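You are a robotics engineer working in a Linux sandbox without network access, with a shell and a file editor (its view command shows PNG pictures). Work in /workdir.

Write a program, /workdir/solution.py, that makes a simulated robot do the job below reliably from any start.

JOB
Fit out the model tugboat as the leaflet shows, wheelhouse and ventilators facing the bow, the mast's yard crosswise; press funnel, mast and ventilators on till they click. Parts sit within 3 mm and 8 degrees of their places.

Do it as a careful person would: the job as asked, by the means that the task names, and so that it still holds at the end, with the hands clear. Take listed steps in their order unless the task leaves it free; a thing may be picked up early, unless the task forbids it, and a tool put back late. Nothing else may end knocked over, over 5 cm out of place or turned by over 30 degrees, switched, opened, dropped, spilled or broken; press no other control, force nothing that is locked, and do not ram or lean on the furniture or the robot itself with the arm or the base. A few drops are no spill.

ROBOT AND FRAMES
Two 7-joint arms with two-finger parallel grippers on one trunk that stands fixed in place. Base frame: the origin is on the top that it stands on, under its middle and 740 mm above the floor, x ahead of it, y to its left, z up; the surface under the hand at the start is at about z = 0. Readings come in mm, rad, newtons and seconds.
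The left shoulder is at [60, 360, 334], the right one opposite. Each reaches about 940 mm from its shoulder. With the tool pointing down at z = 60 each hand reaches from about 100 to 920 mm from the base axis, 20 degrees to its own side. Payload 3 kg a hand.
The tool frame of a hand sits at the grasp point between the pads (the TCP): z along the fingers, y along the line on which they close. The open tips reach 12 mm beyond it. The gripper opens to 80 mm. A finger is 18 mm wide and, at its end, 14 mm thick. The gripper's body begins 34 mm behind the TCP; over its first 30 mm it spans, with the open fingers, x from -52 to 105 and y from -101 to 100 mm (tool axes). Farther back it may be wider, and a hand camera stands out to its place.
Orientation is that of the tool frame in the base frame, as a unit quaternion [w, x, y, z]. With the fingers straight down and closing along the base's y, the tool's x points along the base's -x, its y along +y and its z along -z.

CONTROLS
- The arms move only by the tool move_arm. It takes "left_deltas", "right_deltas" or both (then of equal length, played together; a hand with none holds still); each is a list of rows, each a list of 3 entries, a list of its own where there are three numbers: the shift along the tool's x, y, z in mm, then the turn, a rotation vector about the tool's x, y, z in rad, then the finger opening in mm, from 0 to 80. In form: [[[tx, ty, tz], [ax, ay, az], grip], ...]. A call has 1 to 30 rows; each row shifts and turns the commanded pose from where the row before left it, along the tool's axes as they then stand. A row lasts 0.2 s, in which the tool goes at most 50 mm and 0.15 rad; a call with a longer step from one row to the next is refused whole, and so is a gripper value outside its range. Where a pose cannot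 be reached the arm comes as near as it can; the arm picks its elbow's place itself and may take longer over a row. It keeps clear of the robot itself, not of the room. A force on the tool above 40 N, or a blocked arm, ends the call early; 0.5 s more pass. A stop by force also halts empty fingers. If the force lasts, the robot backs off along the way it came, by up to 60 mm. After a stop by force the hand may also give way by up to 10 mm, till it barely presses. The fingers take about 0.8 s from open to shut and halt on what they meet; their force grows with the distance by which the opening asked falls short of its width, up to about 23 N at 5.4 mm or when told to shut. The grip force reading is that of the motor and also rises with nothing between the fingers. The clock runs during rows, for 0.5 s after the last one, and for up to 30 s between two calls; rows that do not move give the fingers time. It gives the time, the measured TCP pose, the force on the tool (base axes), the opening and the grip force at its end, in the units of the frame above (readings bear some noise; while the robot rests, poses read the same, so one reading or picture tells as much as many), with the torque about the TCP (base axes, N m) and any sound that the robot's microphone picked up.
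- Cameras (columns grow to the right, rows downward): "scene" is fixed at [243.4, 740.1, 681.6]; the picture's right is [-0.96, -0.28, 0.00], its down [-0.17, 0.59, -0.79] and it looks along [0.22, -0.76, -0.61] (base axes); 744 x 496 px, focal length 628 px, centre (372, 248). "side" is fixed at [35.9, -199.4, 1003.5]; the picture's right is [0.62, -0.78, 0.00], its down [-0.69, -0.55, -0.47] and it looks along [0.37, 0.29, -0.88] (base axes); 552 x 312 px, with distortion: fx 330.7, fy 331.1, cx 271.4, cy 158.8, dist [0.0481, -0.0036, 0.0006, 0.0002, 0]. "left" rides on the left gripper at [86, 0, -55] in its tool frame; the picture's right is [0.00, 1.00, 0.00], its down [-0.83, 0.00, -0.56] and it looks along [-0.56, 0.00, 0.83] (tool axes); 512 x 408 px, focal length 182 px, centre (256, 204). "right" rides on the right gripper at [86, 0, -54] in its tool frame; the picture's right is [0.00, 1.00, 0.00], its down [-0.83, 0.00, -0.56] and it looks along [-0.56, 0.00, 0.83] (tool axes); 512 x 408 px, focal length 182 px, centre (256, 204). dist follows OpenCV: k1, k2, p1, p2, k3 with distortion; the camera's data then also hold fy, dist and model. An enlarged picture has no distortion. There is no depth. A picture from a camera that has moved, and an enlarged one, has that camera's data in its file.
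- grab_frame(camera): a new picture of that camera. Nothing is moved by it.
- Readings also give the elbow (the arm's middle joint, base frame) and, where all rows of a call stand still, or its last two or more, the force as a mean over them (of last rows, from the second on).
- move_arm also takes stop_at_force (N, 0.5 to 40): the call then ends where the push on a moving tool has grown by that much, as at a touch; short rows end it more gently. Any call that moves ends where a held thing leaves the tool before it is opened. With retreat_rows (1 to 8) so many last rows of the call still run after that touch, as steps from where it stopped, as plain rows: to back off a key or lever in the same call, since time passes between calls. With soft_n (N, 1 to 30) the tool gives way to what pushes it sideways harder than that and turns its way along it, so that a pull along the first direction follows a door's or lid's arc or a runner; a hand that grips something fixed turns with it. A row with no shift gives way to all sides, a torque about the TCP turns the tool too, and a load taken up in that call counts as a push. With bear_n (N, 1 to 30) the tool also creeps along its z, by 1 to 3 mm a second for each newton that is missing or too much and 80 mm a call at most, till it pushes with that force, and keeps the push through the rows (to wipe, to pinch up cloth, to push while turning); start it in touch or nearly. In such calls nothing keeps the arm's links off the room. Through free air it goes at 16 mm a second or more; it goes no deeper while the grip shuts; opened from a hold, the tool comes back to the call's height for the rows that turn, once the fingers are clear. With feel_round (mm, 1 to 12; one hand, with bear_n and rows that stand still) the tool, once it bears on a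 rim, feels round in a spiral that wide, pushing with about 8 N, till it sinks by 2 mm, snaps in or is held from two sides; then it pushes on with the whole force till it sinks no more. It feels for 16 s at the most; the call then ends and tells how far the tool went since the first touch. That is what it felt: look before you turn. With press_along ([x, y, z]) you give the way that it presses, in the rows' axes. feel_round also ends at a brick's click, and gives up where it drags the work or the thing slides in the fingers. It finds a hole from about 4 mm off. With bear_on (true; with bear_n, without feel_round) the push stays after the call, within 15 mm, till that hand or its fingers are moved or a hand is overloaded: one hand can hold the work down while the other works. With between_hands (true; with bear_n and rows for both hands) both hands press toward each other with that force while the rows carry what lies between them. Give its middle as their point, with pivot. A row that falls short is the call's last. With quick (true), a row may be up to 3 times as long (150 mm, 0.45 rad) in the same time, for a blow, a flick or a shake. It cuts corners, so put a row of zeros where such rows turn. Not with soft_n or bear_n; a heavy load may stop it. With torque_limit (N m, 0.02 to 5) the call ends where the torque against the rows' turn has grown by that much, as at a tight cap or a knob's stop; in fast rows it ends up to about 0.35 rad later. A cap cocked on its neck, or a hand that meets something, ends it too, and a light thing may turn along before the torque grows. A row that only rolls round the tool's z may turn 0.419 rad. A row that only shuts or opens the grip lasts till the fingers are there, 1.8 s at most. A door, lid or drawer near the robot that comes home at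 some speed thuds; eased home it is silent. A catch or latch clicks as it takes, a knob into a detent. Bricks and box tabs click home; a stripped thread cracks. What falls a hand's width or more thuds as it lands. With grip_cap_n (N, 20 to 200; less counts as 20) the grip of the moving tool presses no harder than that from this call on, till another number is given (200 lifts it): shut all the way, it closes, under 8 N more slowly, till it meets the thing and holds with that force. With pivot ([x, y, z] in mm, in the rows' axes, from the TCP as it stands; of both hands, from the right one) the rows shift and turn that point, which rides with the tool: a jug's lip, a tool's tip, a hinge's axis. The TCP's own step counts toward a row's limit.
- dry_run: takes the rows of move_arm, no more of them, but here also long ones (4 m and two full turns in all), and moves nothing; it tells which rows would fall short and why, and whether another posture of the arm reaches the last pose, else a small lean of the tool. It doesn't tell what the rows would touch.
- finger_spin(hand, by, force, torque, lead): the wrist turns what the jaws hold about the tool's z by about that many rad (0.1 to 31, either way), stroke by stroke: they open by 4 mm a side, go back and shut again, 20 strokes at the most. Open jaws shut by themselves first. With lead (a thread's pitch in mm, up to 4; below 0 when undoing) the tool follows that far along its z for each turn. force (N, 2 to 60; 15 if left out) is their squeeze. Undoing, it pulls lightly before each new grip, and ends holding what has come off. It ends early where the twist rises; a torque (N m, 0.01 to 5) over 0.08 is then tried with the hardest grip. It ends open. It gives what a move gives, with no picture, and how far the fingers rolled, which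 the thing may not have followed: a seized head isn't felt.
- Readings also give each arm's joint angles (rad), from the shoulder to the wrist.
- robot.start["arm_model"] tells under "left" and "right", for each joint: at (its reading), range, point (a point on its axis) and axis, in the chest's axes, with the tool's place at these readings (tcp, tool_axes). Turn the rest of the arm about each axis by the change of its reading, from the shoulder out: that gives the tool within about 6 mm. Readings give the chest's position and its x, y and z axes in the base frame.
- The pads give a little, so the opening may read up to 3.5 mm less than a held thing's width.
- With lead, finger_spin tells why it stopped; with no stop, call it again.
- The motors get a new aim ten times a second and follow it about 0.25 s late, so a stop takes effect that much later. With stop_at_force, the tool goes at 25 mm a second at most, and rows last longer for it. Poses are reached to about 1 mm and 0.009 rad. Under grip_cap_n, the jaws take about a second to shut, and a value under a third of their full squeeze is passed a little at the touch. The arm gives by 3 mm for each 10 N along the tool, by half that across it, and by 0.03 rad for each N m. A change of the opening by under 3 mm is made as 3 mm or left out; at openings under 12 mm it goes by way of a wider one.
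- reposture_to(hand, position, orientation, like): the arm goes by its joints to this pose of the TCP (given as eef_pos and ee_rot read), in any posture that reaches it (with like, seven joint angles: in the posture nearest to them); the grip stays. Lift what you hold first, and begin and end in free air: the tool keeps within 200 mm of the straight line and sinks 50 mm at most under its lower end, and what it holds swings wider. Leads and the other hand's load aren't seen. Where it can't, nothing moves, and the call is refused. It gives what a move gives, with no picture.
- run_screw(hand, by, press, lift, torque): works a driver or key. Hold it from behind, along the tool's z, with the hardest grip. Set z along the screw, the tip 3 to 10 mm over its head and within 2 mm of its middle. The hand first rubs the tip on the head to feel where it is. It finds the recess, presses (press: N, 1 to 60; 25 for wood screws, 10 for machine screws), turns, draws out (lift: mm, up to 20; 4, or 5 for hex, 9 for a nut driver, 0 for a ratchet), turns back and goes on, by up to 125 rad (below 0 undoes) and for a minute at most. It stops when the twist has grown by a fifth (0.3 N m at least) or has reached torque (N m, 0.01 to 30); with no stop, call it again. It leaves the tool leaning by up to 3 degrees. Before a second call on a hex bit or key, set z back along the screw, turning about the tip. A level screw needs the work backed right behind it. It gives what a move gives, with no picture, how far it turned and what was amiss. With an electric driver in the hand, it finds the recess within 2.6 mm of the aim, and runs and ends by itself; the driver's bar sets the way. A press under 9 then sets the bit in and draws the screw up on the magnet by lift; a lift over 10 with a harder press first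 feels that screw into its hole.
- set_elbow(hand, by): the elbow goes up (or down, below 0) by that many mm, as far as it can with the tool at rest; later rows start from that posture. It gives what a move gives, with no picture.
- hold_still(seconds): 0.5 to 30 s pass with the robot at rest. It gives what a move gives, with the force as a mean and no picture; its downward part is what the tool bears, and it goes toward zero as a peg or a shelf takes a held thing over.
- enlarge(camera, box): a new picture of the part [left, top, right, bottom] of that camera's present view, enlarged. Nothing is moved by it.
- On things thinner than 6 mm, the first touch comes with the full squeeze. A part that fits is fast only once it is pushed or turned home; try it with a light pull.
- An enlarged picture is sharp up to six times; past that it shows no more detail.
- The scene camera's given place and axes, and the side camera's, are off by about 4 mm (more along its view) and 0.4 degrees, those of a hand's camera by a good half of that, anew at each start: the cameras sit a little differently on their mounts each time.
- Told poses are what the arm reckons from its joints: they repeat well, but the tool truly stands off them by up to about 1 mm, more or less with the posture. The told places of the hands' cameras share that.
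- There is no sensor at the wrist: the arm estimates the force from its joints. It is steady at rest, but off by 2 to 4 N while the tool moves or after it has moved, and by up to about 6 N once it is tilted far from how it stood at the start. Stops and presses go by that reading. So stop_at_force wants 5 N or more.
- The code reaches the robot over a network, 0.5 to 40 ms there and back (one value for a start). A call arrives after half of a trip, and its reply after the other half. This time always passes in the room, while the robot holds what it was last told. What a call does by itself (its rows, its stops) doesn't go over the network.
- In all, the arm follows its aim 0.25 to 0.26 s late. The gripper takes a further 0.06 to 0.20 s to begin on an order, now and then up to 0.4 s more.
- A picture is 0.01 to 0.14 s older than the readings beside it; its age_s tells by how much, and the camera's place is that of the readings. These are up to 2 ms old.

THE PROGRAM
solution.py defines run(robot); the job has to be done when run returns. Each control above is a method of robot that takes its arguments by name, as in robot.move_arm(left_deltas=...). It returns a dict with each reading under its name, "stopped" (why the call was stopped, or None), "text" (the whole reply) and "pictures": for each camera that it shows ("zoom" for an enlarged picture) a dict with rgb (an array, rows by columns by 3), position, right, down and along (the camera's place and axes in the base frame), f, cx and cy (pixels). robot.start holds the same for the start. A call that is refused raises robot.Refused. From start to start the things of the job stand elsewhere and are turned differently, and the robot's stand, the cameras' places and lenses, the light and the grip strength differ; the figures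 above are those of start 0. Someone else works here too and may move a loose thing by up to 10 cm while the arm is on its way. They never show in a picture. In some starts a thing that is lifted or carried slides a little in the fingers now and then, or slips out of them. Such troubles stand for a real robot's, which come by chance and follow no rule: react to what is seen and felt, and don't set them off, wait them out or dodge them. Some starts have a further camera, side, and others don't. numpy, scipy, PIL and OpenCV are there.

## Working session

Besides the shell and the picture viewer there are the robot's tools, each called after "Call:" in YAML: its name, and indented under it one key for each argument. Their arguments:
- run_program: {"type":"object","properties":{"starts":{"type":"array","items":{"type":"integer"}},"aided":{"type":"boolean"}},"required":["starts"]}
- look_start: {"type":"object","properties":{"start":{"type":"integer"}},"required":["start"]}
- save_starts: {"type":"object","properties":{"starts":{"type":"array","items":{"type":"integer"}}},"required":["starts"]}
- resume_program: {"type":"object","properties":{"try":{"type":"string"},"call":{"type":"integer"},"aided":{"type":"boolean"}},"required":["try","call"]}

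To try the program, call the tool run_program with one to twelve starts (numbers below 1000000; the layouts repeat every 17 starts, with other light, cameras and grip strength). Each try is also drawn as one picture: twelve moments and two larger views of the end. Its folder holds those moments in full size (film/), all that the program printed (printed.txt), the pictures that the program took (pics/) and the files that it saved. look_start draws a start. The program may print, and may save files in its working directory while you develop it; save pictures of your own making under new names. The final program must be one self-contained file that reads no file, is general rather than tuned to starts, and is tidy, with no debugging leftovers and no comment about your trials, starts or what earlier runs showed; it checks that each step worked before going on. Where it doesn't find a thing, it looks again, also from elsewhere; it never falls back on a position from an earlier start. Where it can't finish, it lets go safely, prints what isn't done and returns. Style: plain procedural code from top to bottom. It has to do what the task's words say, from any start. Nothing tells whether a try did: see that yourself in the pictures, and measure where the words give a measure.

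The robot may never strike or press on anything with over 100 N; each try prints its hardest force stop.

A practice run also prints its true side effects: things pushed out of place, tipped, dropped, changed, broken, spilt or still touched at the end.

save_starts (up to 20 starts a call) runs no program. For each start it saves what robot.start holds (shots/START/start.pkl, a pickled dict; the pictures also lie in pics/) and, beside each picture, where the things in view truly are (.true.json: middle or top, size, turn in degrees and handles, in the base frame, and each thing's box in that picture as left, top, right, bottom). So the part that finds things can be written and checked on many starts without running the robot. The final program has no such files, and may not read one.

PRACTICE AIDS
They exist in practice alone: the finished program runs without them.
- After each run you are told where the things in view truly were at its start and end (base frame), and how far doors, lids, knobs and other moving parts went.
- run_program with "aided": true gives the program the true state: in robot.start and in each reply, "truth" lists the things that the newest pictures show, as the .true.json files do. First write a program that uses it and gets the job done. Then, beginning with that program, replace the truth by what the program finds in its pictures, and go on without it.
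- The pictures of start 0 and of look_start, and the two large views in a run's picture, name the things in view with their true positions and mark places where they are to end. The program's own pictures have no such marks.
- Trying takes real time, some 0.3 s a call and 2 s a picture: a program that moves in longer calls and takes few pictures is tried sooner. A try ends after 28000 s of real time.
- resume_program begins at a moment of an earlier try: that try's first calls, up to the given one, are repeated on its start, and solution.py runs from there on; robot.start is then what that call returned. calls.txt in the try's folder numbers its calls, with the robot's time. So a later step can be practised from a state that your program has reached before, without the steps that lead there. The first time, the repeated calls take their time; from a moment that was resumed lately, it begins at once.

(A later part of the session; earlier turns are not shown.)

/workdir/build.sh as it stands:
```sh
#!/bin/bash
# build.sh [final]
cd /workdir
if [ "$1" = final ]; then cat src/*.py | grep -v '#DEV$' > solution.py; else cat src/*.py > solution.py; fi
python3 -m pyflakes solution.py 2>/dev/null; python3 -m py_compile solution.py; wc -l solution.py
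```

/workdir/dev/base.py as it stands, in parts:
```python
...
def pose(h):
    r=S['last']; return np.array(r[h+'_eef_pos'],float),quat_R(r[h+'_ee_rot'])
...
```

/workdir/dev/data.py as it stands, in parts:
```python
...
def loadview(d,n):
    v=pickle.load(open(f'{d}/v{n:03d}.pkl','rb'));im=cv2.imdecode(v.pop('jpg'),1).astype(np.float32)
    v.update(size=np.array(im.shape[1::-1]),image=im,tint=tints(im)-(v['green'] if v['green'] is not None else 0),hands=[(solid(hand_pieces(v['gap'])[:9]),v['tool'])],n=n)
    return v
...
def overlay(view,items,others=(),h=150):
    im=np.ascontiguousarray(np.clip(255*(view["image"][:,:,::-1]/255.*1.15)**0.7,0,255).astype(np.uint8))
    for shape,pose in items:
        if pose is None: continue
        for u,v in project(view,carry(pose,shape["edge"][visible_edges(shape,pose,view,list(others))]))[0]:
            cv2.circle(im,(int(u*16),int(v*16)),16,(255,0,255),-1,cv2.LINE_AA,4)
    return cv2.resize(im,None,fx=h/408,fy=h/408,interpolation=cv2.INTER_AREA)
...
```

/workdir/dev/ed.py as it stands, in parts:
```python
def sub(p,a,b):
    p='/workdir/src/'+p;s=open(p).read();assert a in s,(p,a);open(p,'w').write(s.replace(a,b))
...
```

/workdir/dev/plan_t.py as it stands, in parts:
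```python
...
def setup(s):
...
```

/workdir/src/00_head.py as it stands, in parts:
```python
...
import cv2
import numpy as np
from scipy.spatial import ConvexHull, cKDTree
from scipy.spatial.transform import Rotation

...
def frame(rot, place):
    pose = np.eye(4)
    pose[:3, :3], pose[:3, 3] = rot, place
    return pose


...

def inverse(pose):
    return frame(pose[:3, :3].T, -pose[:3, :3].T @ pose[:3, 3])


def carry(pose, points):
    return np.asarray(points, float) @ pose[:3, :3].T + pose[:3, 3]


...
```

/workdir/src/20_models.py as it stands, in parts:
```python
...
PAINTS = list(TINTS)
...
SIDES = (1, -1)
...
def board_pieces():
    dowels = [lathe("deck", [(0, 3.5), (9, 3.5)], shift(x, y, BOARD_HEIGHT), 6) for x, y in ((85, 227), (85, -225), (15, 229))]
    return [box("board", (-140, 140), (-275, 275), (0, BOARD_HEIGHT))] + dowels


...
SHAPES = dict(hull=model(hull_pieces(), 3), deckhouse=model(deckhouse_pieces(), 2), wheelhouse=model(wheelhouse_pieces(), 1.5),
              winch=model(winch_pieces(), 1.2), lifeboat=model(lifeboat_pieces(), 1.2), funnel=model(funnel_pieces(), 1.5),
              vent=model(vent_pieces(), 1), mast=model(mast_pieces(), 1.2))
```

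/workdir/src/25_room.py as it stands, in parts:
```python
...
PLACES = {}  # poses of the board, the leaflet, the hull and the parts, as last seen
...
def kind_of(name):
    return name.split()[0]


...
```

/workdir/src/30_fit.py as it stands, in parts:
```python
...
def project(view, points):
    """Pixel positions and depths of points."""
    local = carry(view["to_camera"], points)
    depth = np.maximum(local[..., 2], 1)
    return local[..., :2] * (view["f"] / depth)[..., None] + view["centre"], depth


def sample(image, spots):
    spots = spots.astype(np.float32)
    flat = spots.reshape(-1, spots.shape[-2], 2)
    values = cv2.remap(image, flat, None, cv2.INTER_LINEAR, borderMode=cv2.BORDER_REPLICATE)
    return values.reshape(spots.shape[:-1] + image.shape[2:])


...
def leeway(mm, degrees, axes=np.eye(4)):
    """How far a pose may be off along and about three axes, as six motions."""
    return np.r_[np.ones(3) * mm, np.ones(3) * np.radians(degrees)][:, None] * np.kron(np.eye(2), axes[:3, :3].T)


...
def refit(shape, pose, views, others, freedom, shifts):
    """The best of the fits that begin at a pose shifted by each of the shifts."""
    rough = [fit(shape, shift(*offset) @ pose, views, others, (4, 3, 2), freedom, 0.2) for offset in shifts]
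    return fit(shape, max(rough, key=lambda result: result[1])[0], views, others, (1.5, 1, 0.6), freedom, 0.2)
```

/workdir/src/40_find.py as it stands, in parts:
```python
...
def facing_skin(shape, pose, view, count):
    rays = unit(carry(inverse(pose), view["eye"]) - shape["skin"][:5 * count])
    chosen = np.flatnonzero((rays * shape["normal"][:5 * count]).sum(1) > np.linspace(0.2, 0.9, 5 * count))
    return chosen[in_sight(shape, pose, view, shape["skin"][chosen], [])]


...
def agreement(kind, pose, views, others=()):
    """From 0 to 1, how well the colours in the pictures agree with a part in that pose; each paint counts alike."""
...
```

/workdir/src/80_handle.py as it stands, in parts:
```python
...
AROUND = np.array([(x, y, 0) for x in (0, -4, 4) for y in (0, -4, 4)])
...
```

```bash
cd /workdir && cat src/80_handle.py src/90_run.py
```

```text
# ---------------------------------------------------------------- taking a part and putting it on

CLICKING = ("funnel", "vent", "mast")
AROUND = np.array([(x, y, 0) for x in (0, -4, 4) for y in (0, -4, 4)])
FORCES = (14, 19, 24, 30)  # the pushes in N that are tried till a part clicks
TOUCH = 8  # the force in N that counts as meeting something


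def home_in(robot, hand, goal):
    """Moves the tool to a pose near by, and again by what it fell short."""
    for _ in range(3):
        glide(robot, hand, goal, 5)
        if np.linalg.norm((tool_pose(hand) - goal)[:3, 3]) < 0.35:
            break
    note("home_in", inverse(goal) @ tool_pose(hand))  #DEV


def look_in_hand(robot, hand, name):
    """Notes how a part sits between the fingers now."""
    shape = SHAPES[kind_of(name)]
    view = look(robot, hand, surround(shape, tool_pose(hand) @ LOAD[name], 8))
    tool = view["tool"]
    pose, share = fit(shape, tool @ LOAD[name], [view], (), (2, 1.5, 1, 0.6), leeway((0.6, 0.4, 0.6), (2, 3, 2), tool), 0.001)
    slid, better = fit(shape, tool @ LOAD[name], [view], (), (7, 5, 3, 2, 1, 0.6), leeway((4, 0.4, 4), (5, 12, 5), tool), 0.001)
    note("in hand", name, share, LOAD[name] @ inverse(inverse(tool) @ pose), better, inverse(tool) @ slid, inverse(tool) @ pose)  #DEV
    LOAD[name] = inverse(tool) @ (slid if better > share + 0.08 else pose)
    show(name + "_hand", [view], [(shape, tool @ LOAD[name])])  #DEV


def look_before_taking(robot, hand, name):
    """Notes the pose of a part as this hand sees it; returns the view."""
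    kind, last = kind_of(name), PLACES[name]
    view = look(robot, hand, surround(SHAPES[kind], last, 20))
    pose, share = refit(SHAPES[kind], last, [view], things(name), leeway((3, 3, 0), (0, 0, 2)), AROUND)
    note("before taking", share, agreement(kind, pose, [view], things(name)), inverse(last) @ pose)  #DEV
    show(name + "_take", [view], things())  #DEV
    if share < 0.45 or agreement(kind, pose, [view], things(name)) < 0.2 or gap_between(kind, last, pose) > 8:
        raise Setback("it is no longer there")
    PLACES[name] = pose
    return view


def take(robot, name, move):
    """Picks a part up, looking at it again on the way."""
    hand, grasp, shape = move["hand"], move["grasp"], SHAPES[kind_of(name)]
    set_grip(robot, hand, move["opening"])
    if not travel(robot, hand, move["posture"]):
        raise Setback("the arm does not get there")
    views = [look_before_taking(robot, hand, name)]
    if glide(robot, hand, PLACES[name] @ grasp @ shift(0, 0, -30), 4, stop_at_force=TOUCH):
        raise Setback("the fingers met something")
    views.append(look(robot, hand, surround(shape, PLACES[name], 8)))
    pose, share = fit(shape, PLACES[name], views, things(name), (2, 1.5, 1, 0.6), leeway((1, 1, 0.5), 1.5), 0.2)
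    note("near", name, share, inverse(PLACES[name]) @ pose)  #DEV
    show(name + "_near", views[-1:], [(shape, pose)], things(name))  #DEV
    if share < 0.4:
        raise Setback("it is no longer there")
    PLACES[name] = pose
    home_in(robot, hand, pose @ grasp @ shift(0, 0, -28))
    if glide(robot, hand, pose @ grasp, 2, stop_at_force=TOUCH):
        glide(robot, hand, tool_pose(hand) @ shift(0, 0, -1))
        if (inverse(tool_pose(hand)) @ pose @ grasp)[2, 3] > 4:
            raise Setback("the fingers met something")
    off = inverse(PLACES[name] @ grasp) @ tool_pose(hand)
    note("grasp off", off)  #DEV
    show(name + "_open", [look(robot, hand, surround(shape, pose, 8))], [(shape, pose)], things(name))  #DEV
    set_grip(robot, hand, 0)
    if not -5 < NOW[hand + "_finger_gap"] - move["width"] < 3:
        set_grip(robot, hand, move["opening"])
        raise Setback("it is not between the fingers as it should be")
    LOAD[name] = inverse(grasp @ shift(off[0, 3], 0, off[2, 3]) @ turn(Y, np.degrees(rotvec(off[:3, :3])[1])))
    glide(robot, hand, shift(0, 0, 60) @ tool_pose(hand), 8)
    look_in_hand(robot, hand, name)


def look_at_seat(robot, hand, name, carrier, seat, views):
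    """Adds a view of what a part is to go on, as far as the part leaves it open, and notes where that is."""
    shape, others = SHAPES[carrier], things(name, carrier)
    points = open_edges(hand, tool_pose(hand), name, carrier, seat)
    view = look(robot, hand, np.r_[points - 8, points + 8] if len(points) else None)
    view["hands"].append((SHAPES[kind_of(name)], view["tool"] @ LOAD[name]))
    views.append(view)
    pose, share = refit(shape, PLACES[carrier], views, others, leeway((2, 2, 0.7), (0.2, 0.2, 1)), AROUND[:1] if views[1:] else AROUND)
    note("carrier", carrier, share, inverse(PLACES[carrier]) @ pose)  #DEV
    show(name + "_carrier", views[-1:], [(shape, pose)], others)  #DEV
    if share < 0.45:
        raise Setback("the boat is not where it was seen")
    move_boat(carrier, pose)


def open_edges(hand, tool, name, carrier, seat):
    """The points on a carrier's edges near a seat that the camera sees past the held part."""
    shape, others = SHAPES[carrier], things(name, carrier) + [(SHAPES[kind_of(name)], tool @ LOAD[name])]
    points = shape["edge"][visible_edges(shape, PLACES[carrier], view_from(hand, tool), others)]
    away = np.linalg.norm(points - seat[:3, 3], axis=1)
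    return carry(PLACES[carrier], points[(away < 75) | (away.argsort().argsort() < 100)])


def can_glide(hand, goal, margin):
    """Whether the arm can take the tool straight to a pose near by."""
    tools, surroundings = np.array([shift(*part * (goal - tool_pose(hand))[:3, 3]) @ tool_pose(hand) for part in (0.5, 1)]), scene(*LOAD)
    postures, reached = solve(hand, tools, np.tile(posture_of(hand), (2, 1)), 14)
    return (reached.all() and np.isfinite(strain(hand, postures)).all() and arm_clearance(hand, postures, surroundings).min() > 15
            and all(tool_clearance(hand, tool, surroundings, margin) >= margin for tool in tools))


def line_up(robot, hand, name, carrier, seat):
    """From above a seat, looks at the boat and the held part and brings the part just over its pegs."""
    above, views = tool_pose(hand), []
    asides = [shift(*carry(turn(Z, angle), (60, 0, 10))) @ above for angle in range(0, 360, 45)]
    asides.sort(key=lambda tool: -(np.linalg.norm(open_edges(hand, tool, name, carrier, seat) - (PLACES[carrier] @ seat)[:3, 3], axis=1) < 90).sum())
    for aside in islice((tool for tool in asides if can_glide(hand, tool, 12)), 1):
        glide(robot, hand, aside, 15)
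        look_at_seat(robot, hand, name, carrier, seat, views)
        glide(robot, hand, above, 15)
    for rise in (18, 12):
        look_in_hand(robot, hand, name)
        look_at_seat(robot, hand, name, carrier, seat, views)
        home_in(robot, hand, shift(0, 0, rise) @ PLACES[carrier] @ seat @ inverse(LOAD[name]))


def listen(name):
    """Notes whether the last call made a part click."""
    if any(line.startswith("heard") and ("snap" in line or "click" in line) for line in NOW["text"].splitlines()):
        CLICKED.add(name)


def push_down(robot, hand, name, force, **options):
    """Presses straight down on a part with a force, unless it has clicked home."""
    if name not in CLICKED:
        rows = [[[0, 0, 0], [0, 0, 0], ARMS[hand]["grip"]]] * 12
        act(robot.move_arm, **{hand + "_deltas": rows}, bear_n=force, press_along=(-tool_pose(hand)[2, :3]).tolist(), **options)
        listen(name)


def height_over(hand, goal):
    return (tool_pose(hand) - goal)[2, 3]


def press_on(robot, hand, name, seat):
    """Lowers the held part onto its pegs and presses it home; False if it stays up on them."""
    goal = seat @ inverse(LOAD[name])
    glide(robot, hand, shift(0, 0, -2) @ goal, 1.5, stop_at_force=TOUCH)
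    listen(name)
    note("down", (tool_pose(hand) - goal)[:3, 3])  #DEV
    if 1.5 < height_over(hand, goal) < 7:
        push_down(robot, hand, name, 14)
    if height_over(hand, goal) > 4:
        push_down(robot, hand, name, 10, feel_round=3)
    for force in FORCES if kind_of(name) in CLICKING else ():
        if -3 < height_over(hand, goal) < 4:
            push_down(robot, hand, name, force)
    look_in_hand(robot, hand, name)
    note("pressed", name in CLICKED, (tool_pose(hand) - goal)[:3, 3], inverse(seat) @ tool_pose(hand) @ LOAD[name])  #DEV
    return name in CLICKED or height_over(hand, seat @ inverse(LOAD[name])) < 3.5


def let_go(robot, hand, name, pose, height):
    """Opens the fingers round a part that now rests in a pose, rises to a height if the hand sank lower, and draws back."""
    grasp, width = inverse(LOAD.pop(name)), round(NOW[hand + "_finger_gap"] + 1)
    PLACES[name] = pose
    opening, _ = room_to_take(kind_of(name), pose, grasp, width, scene(name))
    set_grip(robot, hand, min(80, max(opening, width + RELEASE)))
    if tool_pose(hand)[2, 3] < height - 1:
        glide(robot, hand, shift(0, 0, height - tool_pose(hand)[2, 3]) @ tool_pose(hand), 5)
    glide(robot, hand, tool_pose(hand) @ shift(0, 0, -50), 8)


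def put_on(robot, hand, name, goal):
    """Carries the held part to its seat and puts it on."""
    carrier = SEATS[kind_of(name)][0]
    seat = inverse(PLACES[carrier]) @ goal
    travel_to_best(robot, [way_down(goal @ inverse(LOAD[name]))], 0, [hand])
    for _ in range(3):
        line_up(robot, hand, name, carrier, seat)
        goal = PLACES[carrier] @ seat
        height = (goal @ inverse(LOAD[name]))[2, 3]
        if press_on(robot, hand, name, goal):
            return let_go(robot, hand, name, goal, height)
        glide(robot, hand, shift(0, 0, 50) @ tool_pose(hand), 8)
    raise Setback("it does not go on")


def put_down(robot, hand, name, pose):
    """Carries the held part to a pose in which it can rest and sets it down there."""
    travel_to_best(robot, [way_down(pose @ inverse(LOAD[name]))], 0, [hand])
    look_in_hand(robot, hand, name)
    goal = pose @ inverse(LOAD[name])
    if not glide(robot, hand, shift(0, 0, 10) @ goal, 8, stop_at_force=TOUCH):
        glide(robot, hand, shift(0, 0, -1.5) @ goal, 1.5, stop_at_force=6)
    let_go(robot, hand, name, pose, goal[2, 3])


def reach_with_tips(robot, name, ways, costs):
    """Brings the shut fingers down on a part by the best of some ways; returns the hand and the way, as this hand sees it."""
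    hand, way = travel_to_best(robot, ways, costs)
    set_grip(robot, hand, 0)
    last = PLACES[name]
    look_before_taking(robot, hand, name)
    way = [shift(*(PLACES[name] - last)[:3, 3]) @ tool for tool in way]
    home_in(robot, hand, shift(0, 0, 10) @ way[-2])
    glide(robot, hand, shift(0, 0, -3) @ way[-2], 1.5, stop_at_force=5)
    return hand, way


def press_from_above(robot, name):
    """Presses a part that stands on its peg home with the fingertips."""
    top = carry(PLACES[name], (0, 0, SHAPES[kind_of(name)]["corners"][:, 2].max()))
    tools = list(fingertip_poses(name, [(top, 0)]))
    hand, way = reach_with_tips(robot, name, [[tool, shift(0, 0, 60) @ tool] for tool, _ in tools], np.array([3 * cost for _, cost in tools]))
    listen(name)
    for force in FORCES if height_over(hand, way[0]) > -2.5 else ():
        push_down(robot, hand, name, force)
    glide(robot, hand, way[1], 8)


def drag(robot, name):
    """Draws a part into the open under a fingertip."""
    hand, (end, start, _) = reach_with_tips(robot, name, *ways_to_drag(name))
    step = (end - start)[:3, 3]
    note("drag", name, start, step, height_over(hand, start))  #DEV
    glide(robot, hand, shift(*step) @ tool_pose(hand), 3, bear_n=4, press_along=(-start[2, :3]).tolist())
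    glide(robot, hand, shift(0, 0, 50) @ tool_pose(hand), 8)
    PLACES[name] = shift(*step) @ PLACES[name]


def misfit(name):
    """How many mm and degrees a part is off the nearest pose in which it may end."""
    offs = [inverse(seat) @ PLACES[name] for seat in seats(name)]
    middle = SHAPES[kind_of(name)]["middle"]
    angles = [angle_between(off[:3, 2], Z) if kind_of(name) == "funnel" else np.degrees(np.linalg.norm(rotvec(off[:3, :3]))) for off in offs]
    return min(((np.linalg.norm(carry(off, middle) - middle), angle) for off, angle in zip(offs, angles)), key=sum, default=(99, 99))


def sits_right(robot, hand, name):
    """Looks at a part that has just been put on, and at what carries it; whether it is in its place."""
    kind, carrier = kind_of(name), SEATS[kind_of(name)][0]
    view = look(robot, hand, surround(SHAPES[kind], PLACES[name], 35))
    pose, share = refit(SHAPES[carrier], PLACES[carrier], [view], things(carrier), leeway((1.5, 1.5, 0.5), (0.2, 0.2, 1)), AROUND[:1])
    note("carrier after", share, inverse(PLACES[carrier]) @ pose)  #DEV
    if share > 0.45:
        PLACES[name] = pose @ inverse(PLACES[carrier]) @ PLACES[name]
        move_boat(carrier, pose)
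    PLACES[name], share = refit(SHAPES[kind], PLACES[name], [view], things(name), leeway((1, 1, 2), (2, 2, 4), PLACES[name]), AROUND[:1])
    note("after", name, share, agreement(kind, PLACES[name], [view], things(name)), *misfit(name))  #DEV
    show(name + "_left", [view], things())  #DEV
    return share > 0.45 and in_place(name)


def in_place(name):
    distance, angle = misfit(name)
    return distance < 2.6 and angle < 7
# ---------------------------------------------------------------- the job

def free_hands(robot):
    """After a setback: sets a held part down, if it can where it was taken, and draws back from what is near."""
    for hand in HANDS:
        for name in list(LOAD) if holding(hand) else ():
            for pose in [PLACES[name]] + stands(name)[0][::5]:
                try:
                    if LOAD:
                        put_down(robot, hand, name, pose)
                except Setback:
                    continue
            if LOAD:
                glide(robot, hand, shift(0, 0, -tool_pose(hand)[2, 3]) @ tool_pose(hand), 10, stop_at_force=6)
                let_go(robot, hand, name, tool_pose(hand) @ LOAD[name], 0)
        if not parked(hand) and tool_clearance(hand, tool_pose(hand), scene(), 20) < 20:
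            glide(robot, hand, tool_pose(hand) @ shift(0, 0, -45), 8)


def take_stock(robot):
    """Finds the boat and all loose parts anew."""
    loose = [name for name in PARTS if name not in FITTED]
    get_bearings(robot)
    for name in loose:
        PLACES.pop(name, None)
    find_parts(robot, loose)


def advance(robot, name, patient):
    """Does the next step with a part whose pose is known; True if it is in its place after that."""
    if not in_place(name):
        move = next_move(name, patient)
        note("move", name, move and {k: fmt(v) for k, v in move.items() if k != "posture"})  #DEV
        if not move:
            drag(robot, name)
            return False
        take(robot, name, move)
        if not move["final"]:
            put_down(robot, move["hand"], name, move["goal"])
            return False
        put_on(robot, move["hand"], name, move["goal"])
        if not sits_right(robot, move["hand"], name):
            return False
    if kind_of(name) in CLICKING and name not in CLICKED:
        press_from_above(robot, name)
    return True


def fit_part(robot, name):
    """Works at a part till it sits in its place, looking anew after each step that did not get it there."""
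    setbacks = 0
    for step in range(10):
        try:
            if "hull" not in PLACES or setbacks == 3:
                setbacks = 0
                take_stock(robot)
            elif step and name in PLACES:
                inspect(robot, name)
            find_parts(robot, [name])
            if name not in PLACES or advance(robot, name, step < 2):
                break
        except Setback as setback:
            print(f"{name}: {setback}")
            note("SETBACK", name, setback)  #DEV
            setbacks += 1
            free_hands(robot)
    if name in PLACES and in_place(name):
        FITTED.append(name)


def run(robot):
    try: main(robot)  #DEV
    except Exception as e:  #DEV
        import traceback; note(traceback.format_exc()); print("CRASH", repr(e))  #DEV
def main(robot):  #DEV
    NOW.update(robot.start)
    for hand in HANDS:
        ARMS[hand] = dict(learn_joints(hand), **learn_camera(hand), grip=80)
    for name in PARTS:
        if SEATS[kind_of(name)][0] in ["hull"] + FITTED:
            fit_part(robot, name)
    for hand in HANDS:
        park(robot, hand)
    undone = [f"{name} is not in its place" for name in PARTS if name not in FITTED]
    undone += [f"{name} was not heard to click" for name in FITTED if kind_of(name) in CLICKING and name not in CLICKED]
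    print("Not done: " + "; ".join(undone) if undone else "The tugboat is fitted out.")
```

```bash
cd /workdir/dev && cat ed.py lg.sh plan_t.py drag_t.py why.py; ls; ls ../runs | tail -12
```

```text
def sub(p,a,b):
    p='/workdir/src/'+p;s=open(p).read();assert a in s,(p,a);open(p,'w').write(s.replace(a,b))
def cut(p,a,b,new):
    p='/workdir/src/'+p;s=open(p).read();i=s.index(a);j=s.index(b,i+1) if b else len(s);open(p,'w').write(s[:i]+new+s[j:])
#!/bin/bash
# lg.sh rundir [from-pattern]
grep -v '^ *[0-9]* ~' /workdir/runs/$1/log.txt | grep -v '^  File\|^    [a-z^]' | sed -n "/${2:-move}/,\$p" | grep -v "home_in\|grasp off" | grep -v "${X:-in hand\| carrier [dha]\| near \|before tak}" | sed "s/'grasp.*'width'/w/; s/'goal.*'hand'//; s/'opening'/o/; s/'//g; s/row [0-9]* ([a-z]* hand): //; s/the force on the tool changed.*/touch/" | cut -c1-${W:-150}
import sys,time
from lib import *
from multiprocessing import Pool
def setup(s):
    NOW.update(pickle.load(open(f'/workdir/shots/{s}/start.pkl','rb')))
    for h in HANDS: ARMS[h]=learn_joints(h)
    bx,by,_,_=survey(s);PLACES.clear()
    PLACES['board']=shift(bx,by,0);PLACES['hull']=shift(bx+55,by,76)@turn(Z,90);n=0
    import leaf;PLACES['leaflet']=leaf.leaf_truth(s)@shift(-96,0,0)
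    for s_,k,p,sc,e in pickle.load(open('/workdir/dev/poses.pkl','rb')):
        if s_!=s: continue
        if k=='vent': n+=1;k=f'vent {n}'
        if np.linalg.norm(e[:2])<8: PLACES[k]=p
def one(s):
    setup(s);out=[]
    for name in ('deckhouse','wheelhouse','funnel','vent 1','vent 2','winch','lifeboat','mast'):
        t=time.time();txt=''
        if name in PLACES:
          for it in range(4):
            m=next_move(name,it<2)
            if not m: txt+=' NONE';break
            T=m['goal']@m['grasp'];T0=PLACES[name]@m['grasp']
            txt+=' %s c%.1f w%d+%d t%d>%d%s'%(m['hand'][0],m['cost'],m['width'],m['opening']-m['width'],angle_between(T0[:3,2],-Z),angle_between(T[:3,2],-Z),'' if m['final'] else ' |')
            PLACES[name]=m['goal']
            if m['final']: break
        PLACES[name]=seats(name)[0]
        out.append('%s%s %.0fs'%(name[:3],txt,time.time()-t))
    return f'{s}: '+'; '.join(out)
if __name__=='__main__':
    for r in Pool(2).imap(one,[int(a) for a in sys.argv[1:]] or range(17)): print(r,flush=True)
from why import *
for a in sys.argv[1:]:
    s,n=a.split(':');upto(int(s),n);t=time.time();W,C=ways_to_drag(n);t1=time.time()-t;best=(np.inf,)
    for h in HANDS if W else ():
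        q,c=postures_for(h,W,scene());i=(c+C).argmin()
        if (c+C)[i]<best[0]: best=((c+C)[i],h,W[i])
    print(a,len(W),'%.0fs'%t1,best[:2],end=' ')
    if len(best)>1:
        w=best[2];st=(w[0]-w[1])[:3,3];print('at',w[1][:3,3].round(),'tilt',round(angle_between(w[1][:3,2],-Z)),'step',st.round(),end=' ')
        PLACES[n]=shift(*st)@PLACES[n];m=next_move(n,True);print(m and (m['hand'],round(m['cost'],1),m['final']))
from plan_t import *
ORDER=('deckhouse','wheelhouse','funnel','vent 1','vent 2','winch','lifeboat','mast')
def upto(s,name):
    setup(s)
    for n in ORDER[:ORDER.index(name)]: PLACES[n]=seats(n)[0]
def why(s,name):
    upto(s,name);k=kind_of(name);P=PLACES[name];S=scene(name);c=carry(P,SHAPES[k]['corners'])
    print('--',s,name,'up',P[2,:3].round(2),'at',P[:3,3].round(),'low',(c[:,2]-[floor_under(x+(0,0,9))[2] for x in c]).min().round(1),'near',round(cKDTree(S[1]).query(carry(P,SHAPES[k]['dots']))[0].min(),1))
    G=list(grasps(k,P));ok=[(g,w) for c,w,D in G for g in D if room_to_take(k,P,g,w,S)[1]>.6]
    print('grasps',len(G),'take ok',len(ok))
    for goal in seats(name)[:2]:
        r=[room_to_put(goal@g,w,S) for g,w in ok if goal[2,:3]@g[:3,2]<-.05];print('put',np.sort(r)[::-1][:8].round(1))
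    C=list(choices(name,P,seats(name),S));print('choices',len(C))
    for h in HANDS:
        if C: print(h,'down',np.sort(postures_for(h,[way_down(m['goal']@m['grasp']) for m in C],S)[1])[:5].round(1),'in',np.sort(postures_for(h,[way_in(P@m['grasp']) for m in C],S)[1])[:5].round(1))
if __name__=='__main__':
    for a in sys.argv[1:]:
        s,n=a.split(':');why(int(s),n)
ba.py
base.py
cal1.py
cal_f.py
cand.py
cands.pkl
chain.py
close.pkl
close.py
data.py
det.py
dims.py
drag_t.py
e1.py
e2.py
e3.py
ed.py
ev.py
feat.pkl
feat.py
grid.py
ik_why.py
kin0.py
leaf.py
leaf2.py
leaf3.py
lg.sh
lib.py
m.py
mock.py
mont.py
mounts.pkl
ortho.py
plan_t.py
pos.py
poses.pkl
poses2.py
poses_old.pkl
ref.py
run_ba.py
t1.py
t2.py
why.py
014_start0
014_start2
015_start0
015_start2
016_start2
016_start4
016_start5
017_start5
018_start9
019_start2
019_start4
019_start5
```

```bash
cd /workdir && export OMP_NUM_THREADS=1 OPENBLAS_NUM_THREADS=1 && python - <<'E'
import sys; sys.path.insert(0,'dev')
from ed import *
sub('00_head.py','''def inverse(pose):
    return frame(pose[:3, :3].T, -pose[:3, :3].T @ pose[:3, 3])


''','')
sub('00_head.py','import numpy as np\n','import numpy as np\nfrom numpy.linalg import inv as inverse\n')
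E
./build.sh; cat dev/lib.py; cat > dev/top.py <<'E'
from plan_t import *
COL=dict(hull=(90,140,190),deckhouse=(200,200,200),wheelhouse=(30,60,120),winch=(0,140,0),lifeboat=(0,120,255),funnel=(0,220,220),vent=(255,0,255),mast=(0,0,200))
def top(title,extra=(),k=0.8):
    im=np.full((int(480*k),int(720*k),3),255,np.uint8)
    px=lambda p:(np.c_[360-np.atleast_2d(p)[:,1]+PLACES['board'][1,3],PLACES['board'][0,3]+170-np.atleast_2d(p)[:,0]]*k).astype(np.int32)
    cv2.fillConvexPoly(im,cv2.convexHull(px(carry(PLACES['board'],board_pieces()[0][1]))),(200,235,200))
    for s in SIDES: cv2.circle(im,tuple(map(int,px((60,360*s))[0])),int(82*k),(0,0,0),1)
    cv2.circle(im,tuple(map(int,px((0,0))[0])),int(56*k),(0,0,0),1)
    for n,p in PLACES.items():
        if n in('board','leaflet'): continue
        sh=SHAPES[kind_of(n)];pts=carry(p,np.r_[sh['skin'],sh['edge']])
        for q in px(pts[np.argsort(pts[:,2])]): cv2.circle(im,tuple(map(int,q)),1,COL[kind_of(n)],-1)
    for pts,c in extra:
        for q in px(pts): cv2.circle(im,tuple(map(int,q)),1,c,-1)
    cv2.putText(im,title,(4,20),0,.7,(0,0,0),2);cv2.rectangle(im,(0,0),im.shape[1::-1],(0,0,0));return im
if __name__=='__main__':
    ims=[]
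    for s in map(int,sys.argv[1:]): setup(s);ims.append(top(str(s)))
    while len(ims)%3: ims.append(ims[0]*0)
    cv2.imwrite('/tmp/m.png',np.vstack([np.hstack(ims[i:i+3]) for i in range(0,len(ims),3)]))
E
cd dev && python top.py 2 5 9 12 4 0
```

```text
1683 solution.py
import sys,glob,pickle,os
sys.path.insert(0,'/workdir/dev')
from grid import tile
for f in sorted(glob.glob('/workdir/src/[0-8]*.py')): exec(compile(open(f).read(),f,'exec'))
def mkview(z,hands=(),corr=None):
    cam=frame(np.array([z['right'],z['down'],z['along']]).T,z['position'])
    u,_,vt=np.linalg.svd(cam[:3,:3]);cam[:3,:3]=u@vt
    if corr is not None: cam=cam@corr
    return dict(image=cv2.GaussianBlur(z['rgb'].astype(np.float32),(0,0),1.0),rgb=z['rgb'],to_camera=inverse(cam),eye=cam[:3,3],f=z['f'],centre=np.array([z['cx'],z['cy']])-0.5,hands=list(hands))
def hands_of(p,R,gap): return [(solid(hand_pieces(gap)[:9]),frame(R,p))]
def draw(view,items,scale=1,others=(),crop=None):
    im=np.clip(255*(view['rgb'][:,:,::-1]/255.*1.15)**0.8,0,255).astype(np.uint8)
    im=cv2.resize(im,None,fx=scale,fy=scale,interpolation=cv2.INTER_CUBIC)
    for shape,pose in items:
        ch=facing_edges(shape,carry(inverse(pose),view['eye']))
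        ch=ch[in_sight(shape,pose,view,shape['edge'][ch],list(others))]
        for u,v in project(view,carry(pose,shape['edge'][ch]))[0]:
            cv2.circle(im,(int(((u+.5)*scale-.5)*16),int(((v+.5)*scale-.5)*16)),12,(255,0,255),-1,cv2.LINE_AA,4)
    return im

def quatR(q): return Rotation.from_quat(list(q[1:])+[q[0]]).as_matrix()
def survey(s): return pickle.load(open(glob.glob(f'/workdir/runs/00[78]_start{s}/survey.pkl')[0],'rb'))
KIND={'deckhouse':'deckhouse','wheelhouse':'wheelhouse','towing winch':'winch','lifeboat':'lifeboat','funnel':'funnel','cowl ventilator':'vent','mast':'mast'}
def truth(s):
    import json
    T={}
    for f in glob.glob(f'/workdir/shots/{s}/pics/*.true.json'):
        for t in json.load(open(f))['things']: T[t['name'],tuple(t['centre'])]=t
    for t in survey(s)[2]:
        if not any(n==t['name'] and np.linalg.norm(np.subtract(c,t['centre']))<4 for n,c in T): T[t['name'],tuple(t['centre'])]=t
    return [dict(t,kind=KIND[t['name']]) for t in T.values() if t['name'] in KIND]
def survey_views(s):
    MO=pickle.load(open('/workdir/dev/mounts.pkl','rb'));bx,by,tr,D=survey(s)
    return bx,by,[dict(mkview(x[3],hands_of(*x[4],80),shift(*MO[s,x[0]]-(0,0,1.3))),hand=x[0]) for x in D if x[2][1]<200]
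def crop(v,items,P,half=45,size=150):
    c,d=project(v,np.array(P,float));k=size/(2*half*v['f']/d);im=draw(v,items,k)
    im=np.pad(im,((size,size),(size,size),(0,0)));u,w=np.clip((c*k+size/2).astype(int),0,np.array(im.shape[1::-1])-size)
    return im[w:w+size,u:u+size]
def add_tints(V):
    for h in ('left','right'):
        f=np.concatenate([tints(v['image'][::4,::4]).reshape(-1,3) for v in V if v['hand']==h])
        ref=np.median(f[f[:,0]<-.15],0)
        for v in V:
            if v['hand']==h: v['tint']=tints(v['image'])-ref
```

View /tmp/m.png

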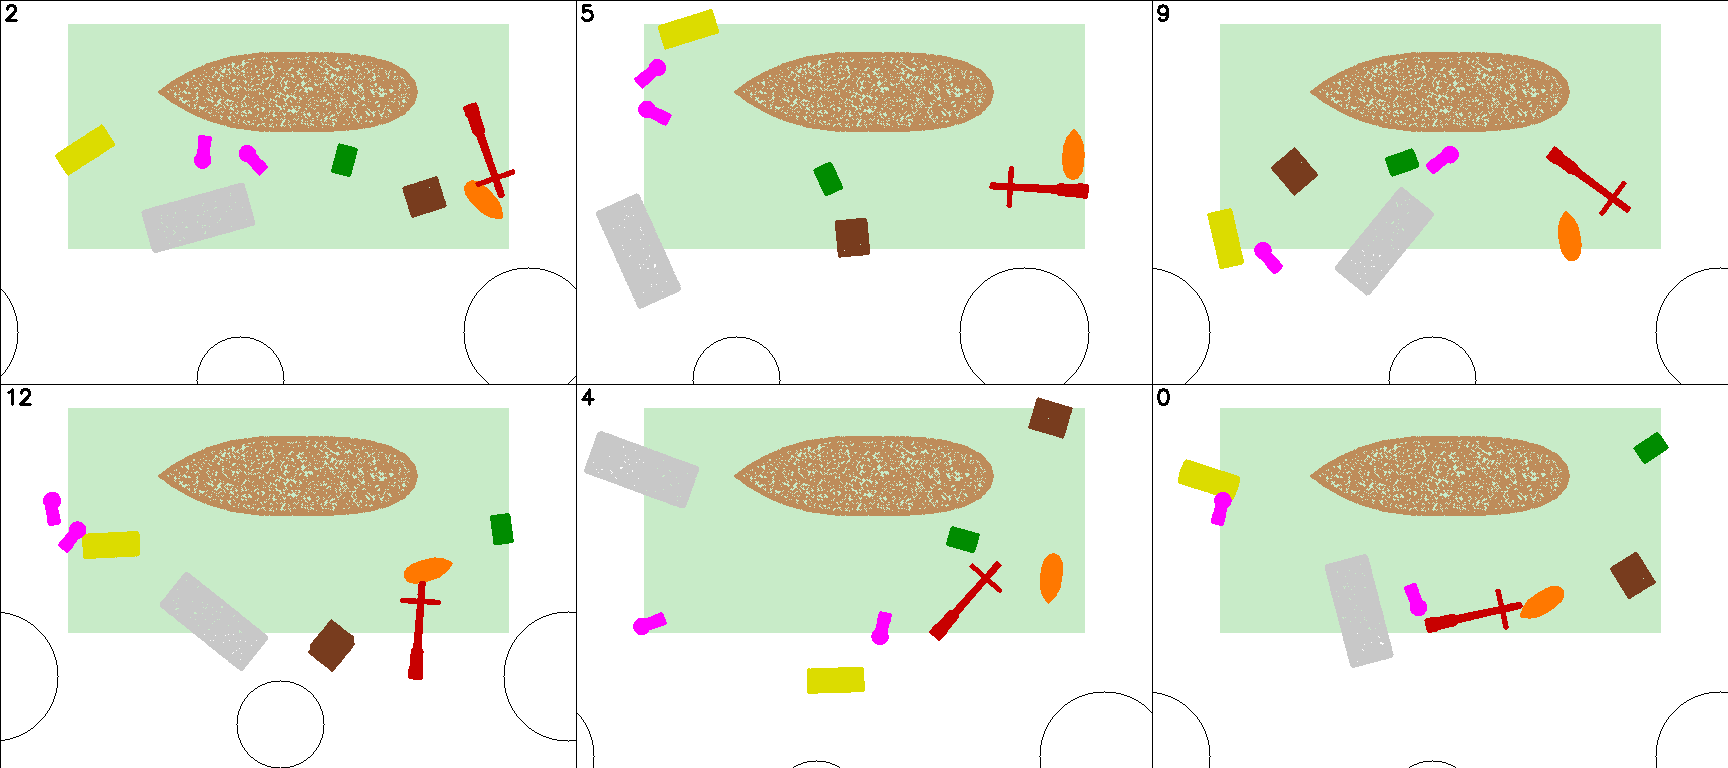

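```bash
cd /workdir/dev && cat data.py | head -30; for r in 019_start2 019_start4 019_start5; do echo $r; grep -n "inspect vent\|before taking" ../runs/$r/log.txt | cut -c1-110 | head -24; done; ls ../runs/019_start2/*vent*take* ../runs/019_start4/*vent*take* ../runs/019_start5/*vent*take*
```

```text
from lib import *
def loadview(d,n):
    v=pickle.load(open(f'{d}/v{n:03d}.pkl','rb'));im=cv2.imdecode(v.pop('jpg'),1).astype(np.float32)
    v.update(size=np.array(im.shape[1::-1]),image=im,tint=tints(im)-(v['green'] if v['green'] is not None else 0),hands=[(solid(hand_pieces(v['gap'])[:9]),v['tool'])],n=n)
    return v
def datasets(): return [os.path.dirname(f) for f in sorted(glob.glob('/workdir/runs/01[13]_*/index.pkl'))]
def overlay(view,items,others=(),h=150):
    im=np.ascontiguousarray(np.clip(255*(view["image"][:,:,::-1]/255.*1.15)**0.7,0,255).astype(np.uint8))
    for shape,pose in items:
        if pose is None: continue
        for u,v in project(view,carry(pose,shape["edge"][visible_edges(shape,pose,view,list(others))]))[0]:
            cv2.circle(im,(int(u*16),int(v*16)),16,(255,0,255),-1,cv2.LINE_AA,4)
    return cv2.resize(im,None,fx=h/408,fy=h/408,interpolation=cv2.INTER_AREA)
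def label(im,t):
    cv2.putText(im,t,(2,11),0,0.38,(0,255,255),1,cv2.LINE_AA);return im
019_start2
85: 187 inspect vent 1 0.80 [304.3 45.3 17.2|-124.1 6.7 123.7]
90: 239 inspect vent 2 0.32 [212.1 -341.2 6.3|51.2 65.8 58.7]
104: 263 inspect vent 2 0.75 [261.8 -27.3 17.0|-33.7 85.1 33.5]
129: 306 before taking 0.80 0.62 [-0.2 1.4 0.0|0.0 0.0 -0.3]
173: 373 before taking 0.70 0.35 [0.2 0.0 0.0|-0.0 -0.0 0.1]
226: 451 before taking 0.86 0.61 [-0.2 0.5 1.3|-0.2 -0.1 0.0]
275: 572 before taking 0.98 0.22 [0.0 -0.1 -0.7|-0.4 -0.0 -0.0]
300: 612 inspect vent 1 0.49 [260.9 84.5 17.6|-91.0 53.3 90.0]
306: 623 before taking 0.81 0.50 [-0.0 -1.2 1.8|-0.3 0.0 -0.0]
354: 711 before taking 0.89 0.21 [0.0 0.6 1.0|-0.1 -0.0 0.0]
366: 732 inspect vent 2 0.13 [209.0 22.0 10.4|14.8 -1.5 -89.4]
393: 777 inspect vent 2 0.48 [264.9 -30.6 17.1|-35.9 84.7 35.8]
401: 792 before taking 0.90 0.21 [-0.0 1.7 0.5|-0.2 -0.0 0.0]
417: 812 inspect vent 2 0.14 [208.3 8.4 9.9|3.9 7.6 88.7]
444: 863 inspect vent 2 0.49 [225.6 47.3 17.1|-47.5 80.5 47.2]
459: 896 before taking 0.96 0.09 [0.0 -0.0 0.7|0.2 0.0 -0.0]
474: 923 inspect vent 2 0.49 [225.4 47.0 17.0|-47.2 80.5 47.4]
489: 948 before taking 0.98 0.08 [0.0 0.2 1.0|0.1 0.0 -0.0]
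504: 964 inspect vent 2 0.51 [225.6 47.2 17.2|-47.7 80.7 47.1]
519: 991 before taking 0.95 0.11 [-0.0 0.1 0.8|0.2 0.0 0.0]
584:1154 inspect vent 2 0.44 [225.8 47.1 17.2|-47.5 80.7 47.2]
588:1168 inspect vent 2 0.48 [225.7 46.9 17.0|-47.2 80.5 47.4]
603:1199 before taking 0.96 0.09 [0.0 0.3 1.1|0.2 0.0 -0.0]
618:1223 inspect vent 2 0.50 [225.9 47.0 17.1|-47.4 80.6 47.2]
019_start4
97: 208 inspect vent 1 0.45 [230.0 193.0 17.3|-84.7 58.5 83.6]
101: 248 inspect vent 1 0.46 [230.1 193.1 17.3|-84.6 58.4 83.8]
105: 298 inspect vent 2 0.67 [238.7 -84.8 17.0|-119.8 13.6 120.3]
111: 308 before taking 0.68 0.64 [0.6 -1.1 0.0|-0.0 -0.0 0.0]
163: 380 before taking 0.68 0.38 [0.8 -0.3 0.0|0.0 -0.0 -0.0]
209: 450 before taking 0.87 0.53 [-0.0 0.3 2.7|-0.0 -0.0 0.0]
268: 536 before taking 0.91 0.49 [-0.0 0.3 0.6|0.0 0.0 0.0]
321: 616 before taking 0.94 0.65 [0.0 -1.1 1.2|0.0 0.0 -0.0]
346: 659 inspect vent 2 0.57 [248.7 -47.7 17.1|-45.0 81.5 45.1]
352: 675 before taking 0.91 0.26 [0.0 0.2 -0.0|-0.1 0.0 0.0]
378: 731 inspect vent 2 0.55 [248.3 -45.6 17.1|-45.1 81.5 45.0]
384: 746 before taking 0.91 0.28 [-0.0 0.2 -0.1|-0.0 -0.0 0.0]
412: 786 inspect vent 2 0.58 [250.7 -47.9 17.1|-47.8 80.5 47.6]
418: 799 before taking 0.92 0.27 [-0.0 0.1 0.1|-0.0 -0.0 -0.0]
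447: 844 inspect vent 2 0.54 [248.7 -47.1 17.1|-46.3 81.1 46.3]
453: 863 before taking 0.92 0.31 [0.0 0.0 0.2|-0.1 -0.0 0.0]
481: 925 inspect vent 2 0.54 [249.5 -46.6 17.1|-46.4 81.1 46.2]
487: 942 before taking 0.91 0.31 [-0.0 0.2 -0.1|-0.1 -0.0 -0.0]
515: 983 inspect vent 2 0.54 [249.5 -47.3 17.1|-46.4 81.0 46.2]
521:1002 before taking 0.93 0.26 [-0.0 0.1 -0.1|-0.1 -0.0 -0.0]
547:1055 inspect vent 2 0.56 [248.2 -46.8 17.1|-45.3 81.5 45.0]
553:1073 before taking 0.91 0.32 [-0.0 0.1 -0.0|-0.1 -0.0 -0.0]
580:1124 inspect vent 2 0.53 [249.1 -46.7 17.2|-46.5 81.1 46.2]
586:1144 before taking 0.92 0.25 [-0.0 0.3 -0.1|-0.1 -0.0 -0.0]
019_start5
112: 333 inspect vent 1 0.65 [372.0 123.0 14.4|34.7 78.0 -41.6]
116: 377 inspect vent 2 0.66 [326.0 86.7 16.8|-48.7 79.3 50.0]
121: 388 before taking 0.81 0.79 [-0.1 -0.8 0.3|-0.0 -0.0 -0.1]
170: 458 before taking 0.70 0.54 [-0.2 -0.7 0.0|0.0 -0.0 -0.3]
221: 544 before taking 0.84 0.70 [0.1 0.2 1.3|-0.3 0.1 -0.0]
269: 617 before taking 0.86 0.72 [0.1 -1.0 0.2|-0.1 -0.0 0.0]
330: 713 before taking 0.80 0.64 [0.1 0.7 1.2|0.2 0.0 -0.0]
377: 777 before taking 0.96 0.48 [0.0 -0.1 1.2|0.4 -0.0 -0.0]
432: 856 before taking 0.76 0.61 [-0.6 0.4 -0.0|0.0 -0.0 -0.7]
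465: 932 before taking 0.75 0.71 [0.3 -1.0 0.0|-0.0 0.0 0.3]
508: 996 before taking 0.94 0.73 [1.7 0.3 0.0|0.0 -0.0 -0.2]
560:1072 before taking 0.86 0.68 [-1.0 -0.2 -0.0|0.0 0.0 -0.1]
580:1100 before taking 0.88 0.67 [0.1 0.4 0.0|0.0 0.0 -0.0]
599:1132 before taking 0.87 0.67 [0.1 0.3 0.0|-0.0 -0.0 0.1]
../runs/019_start2/s070_vent1_take.jpg
../runs/019_start2/s077_vent1_take.jpg
../runs/019_start2/s088_vent2_take.jpg
../runs/019_start2/s105_vent2_take.jpg
../runs/019_start2/s122_vent2_take.jpg
../runs/019_start2/s125_vent2_take.jpg
../runs/019_start2/s128_vent2_take.jpg
../runs/019_start2/s155_vent2_take.jpg
../runs/019_start2/s158_vent2_take.jpg
../runs/019_start2/s161_vent2_take.jpg
../runs/019_start2/s186_vent2_take.jpg
../runs/019_start2/s189_vent2_take.jpg
../runs/019_start4/s068_vent1_take.jpg
../runs/019_start4/s079_vent2_take.jpg
../runs/019_start4/s086_vent2_take.jpg
../runs/019_start4/s093_vent2_take.jpg
../runs/019_start4/s100_vent2_take.jpg
../runs/019_start4/s107_vent2_take.jpg
../runs/019_start4/s114_vent2_take.jpg
../runs/019_start4/s121_vent2_take.jpg
../runs/019_start4/s128_vent2_take.jpg
../runs/019_start4/s135_vent2_take.jpg
../runs/019_start4/s142_vent2_take.jpg
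../runs/019_start5/s075_vent1_take.jpg
../runs/019_start5/s086_vent2_take.jpg
```

```bash
cd /workdir/dev && cat > vt.py <<'E'
from data import *
ims=[]
for r,ns in (('019_start2',(70,88,120,122,156,158)),('019_start4',(68,84,86,93)),('019_start5',(75,86))):
  for n in ns:
    v=loadview('../runs/'+r,n);name='vent 1' if n<80 else 'vent 2'
    P=v['places'].get(name)
    if P is None: continue
    sh=SHAPES['vent'];P,s=refit(sh,P,[v],[],leeway((3,3,0),(0,0,2)),AROUND)
    sk=facing_skin(sh,P,v,200);seen=sample(v['tint'],project(v,carry(P,sh['skin'][sk]))[0]);pa=sh['paint'][sk]
    w=seen[pa==0];print(r,n,'%.2f %.2f'%(s,agreement('vent',P,[v])),np.bincount(pa)[np.unique(pa)],'white',np.quantile(w,(.15,.5,.85),axis=0).T.round(2).tolist(),[ (PAINTS[k],np.median(seen[pa==k],0).round(2).tolist()) for k in np.unique(pa)[1:]])
    ims.append(overlay(v,[],h=200))
while len(ims)%6: ims.append(ims[0]*0)
cv2.imwrite('/tmp/m.png',np.vstack([np.hstack(ims[i:i+6]) for i in range(0,len(ims),6)]))
E
python vt.py
```

```text
019_start2 70 0.69 0.16 [165  14] white [[0.37, 0.4, 0.41], [0.01, 0.04, 0.05], [0.05, 0.37, 0.57]] [('black', [0.5899999737739563, -0.38999998569488525, -0.20999999344348907])]
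019_start2 88 0.89 0.21 [212   1] white [[0.37, 0.39, 0.41], [0.03, 0.04, 0.05], [0.19, 0.44, 0.55]] [('black', [0.33000001311302185, -0.029999999329447746, -0.4300000071525574])]
019_start2 120 0.88 0.20 [196] white [[0.38, 0.4, 0.4], [-0.0, 0.02, 0.03], [0.12, 0.29, 0.38]] []
019_start2 122 0.96 0.09 [183] white [[0.39, 0.41, 0.42], [0.0, 0.02, 0.03], [0.43, 0.58, 0.68]] []
019_start2 156 0.96 0.20 [192] white [[0.38, 0.4, 0.41], [-0.0, 0.02, 0.03], [0.14, 0.29, 0.37]] []
019_start2 158 0.97 0.08 [182] white [[0.39, 0.41, 0.41], [0.01, 0.02, 0.03], [0.43, 0.59, 0.69]] []
019_start4 68 0.91 0.49 [152] white [[0.37, 0.38, 0.39], [0.05, 0.07, 0.08], [0.21, 0.44, 0.55]] []
019_start4 84 0.89 0.26 [197] white [[0.38, 0.4, 0.41], [0.03, 0.04, 0.04], [0.19, 0.3, 0.37]] []
019_start4 86 0.91 0.26 [185] white [[0.37, 0.39, 0.4], [0.02, 0.04, 0.05], [0.16, 0.42, 0.52]] []
019_start4 93 0.91 0.28 [186] white [[0.38, 0.39, 0.4], [0.02, 0.04, 0.06], [0.13, 0.39, 0.49]] []
019_start5 75 0.80 0.64 [138] white [[0.34, 0.35, 0.36], [0.03, 0.07, 0.11], [-0.01, 0.45, 0.88]] []
019_start5 86 0.96 0.48 [153] white [[0.36, 0.37, 0.38], [0.03, 0.05, 0.07], [0.09, 0.24, 0.38]] []
```

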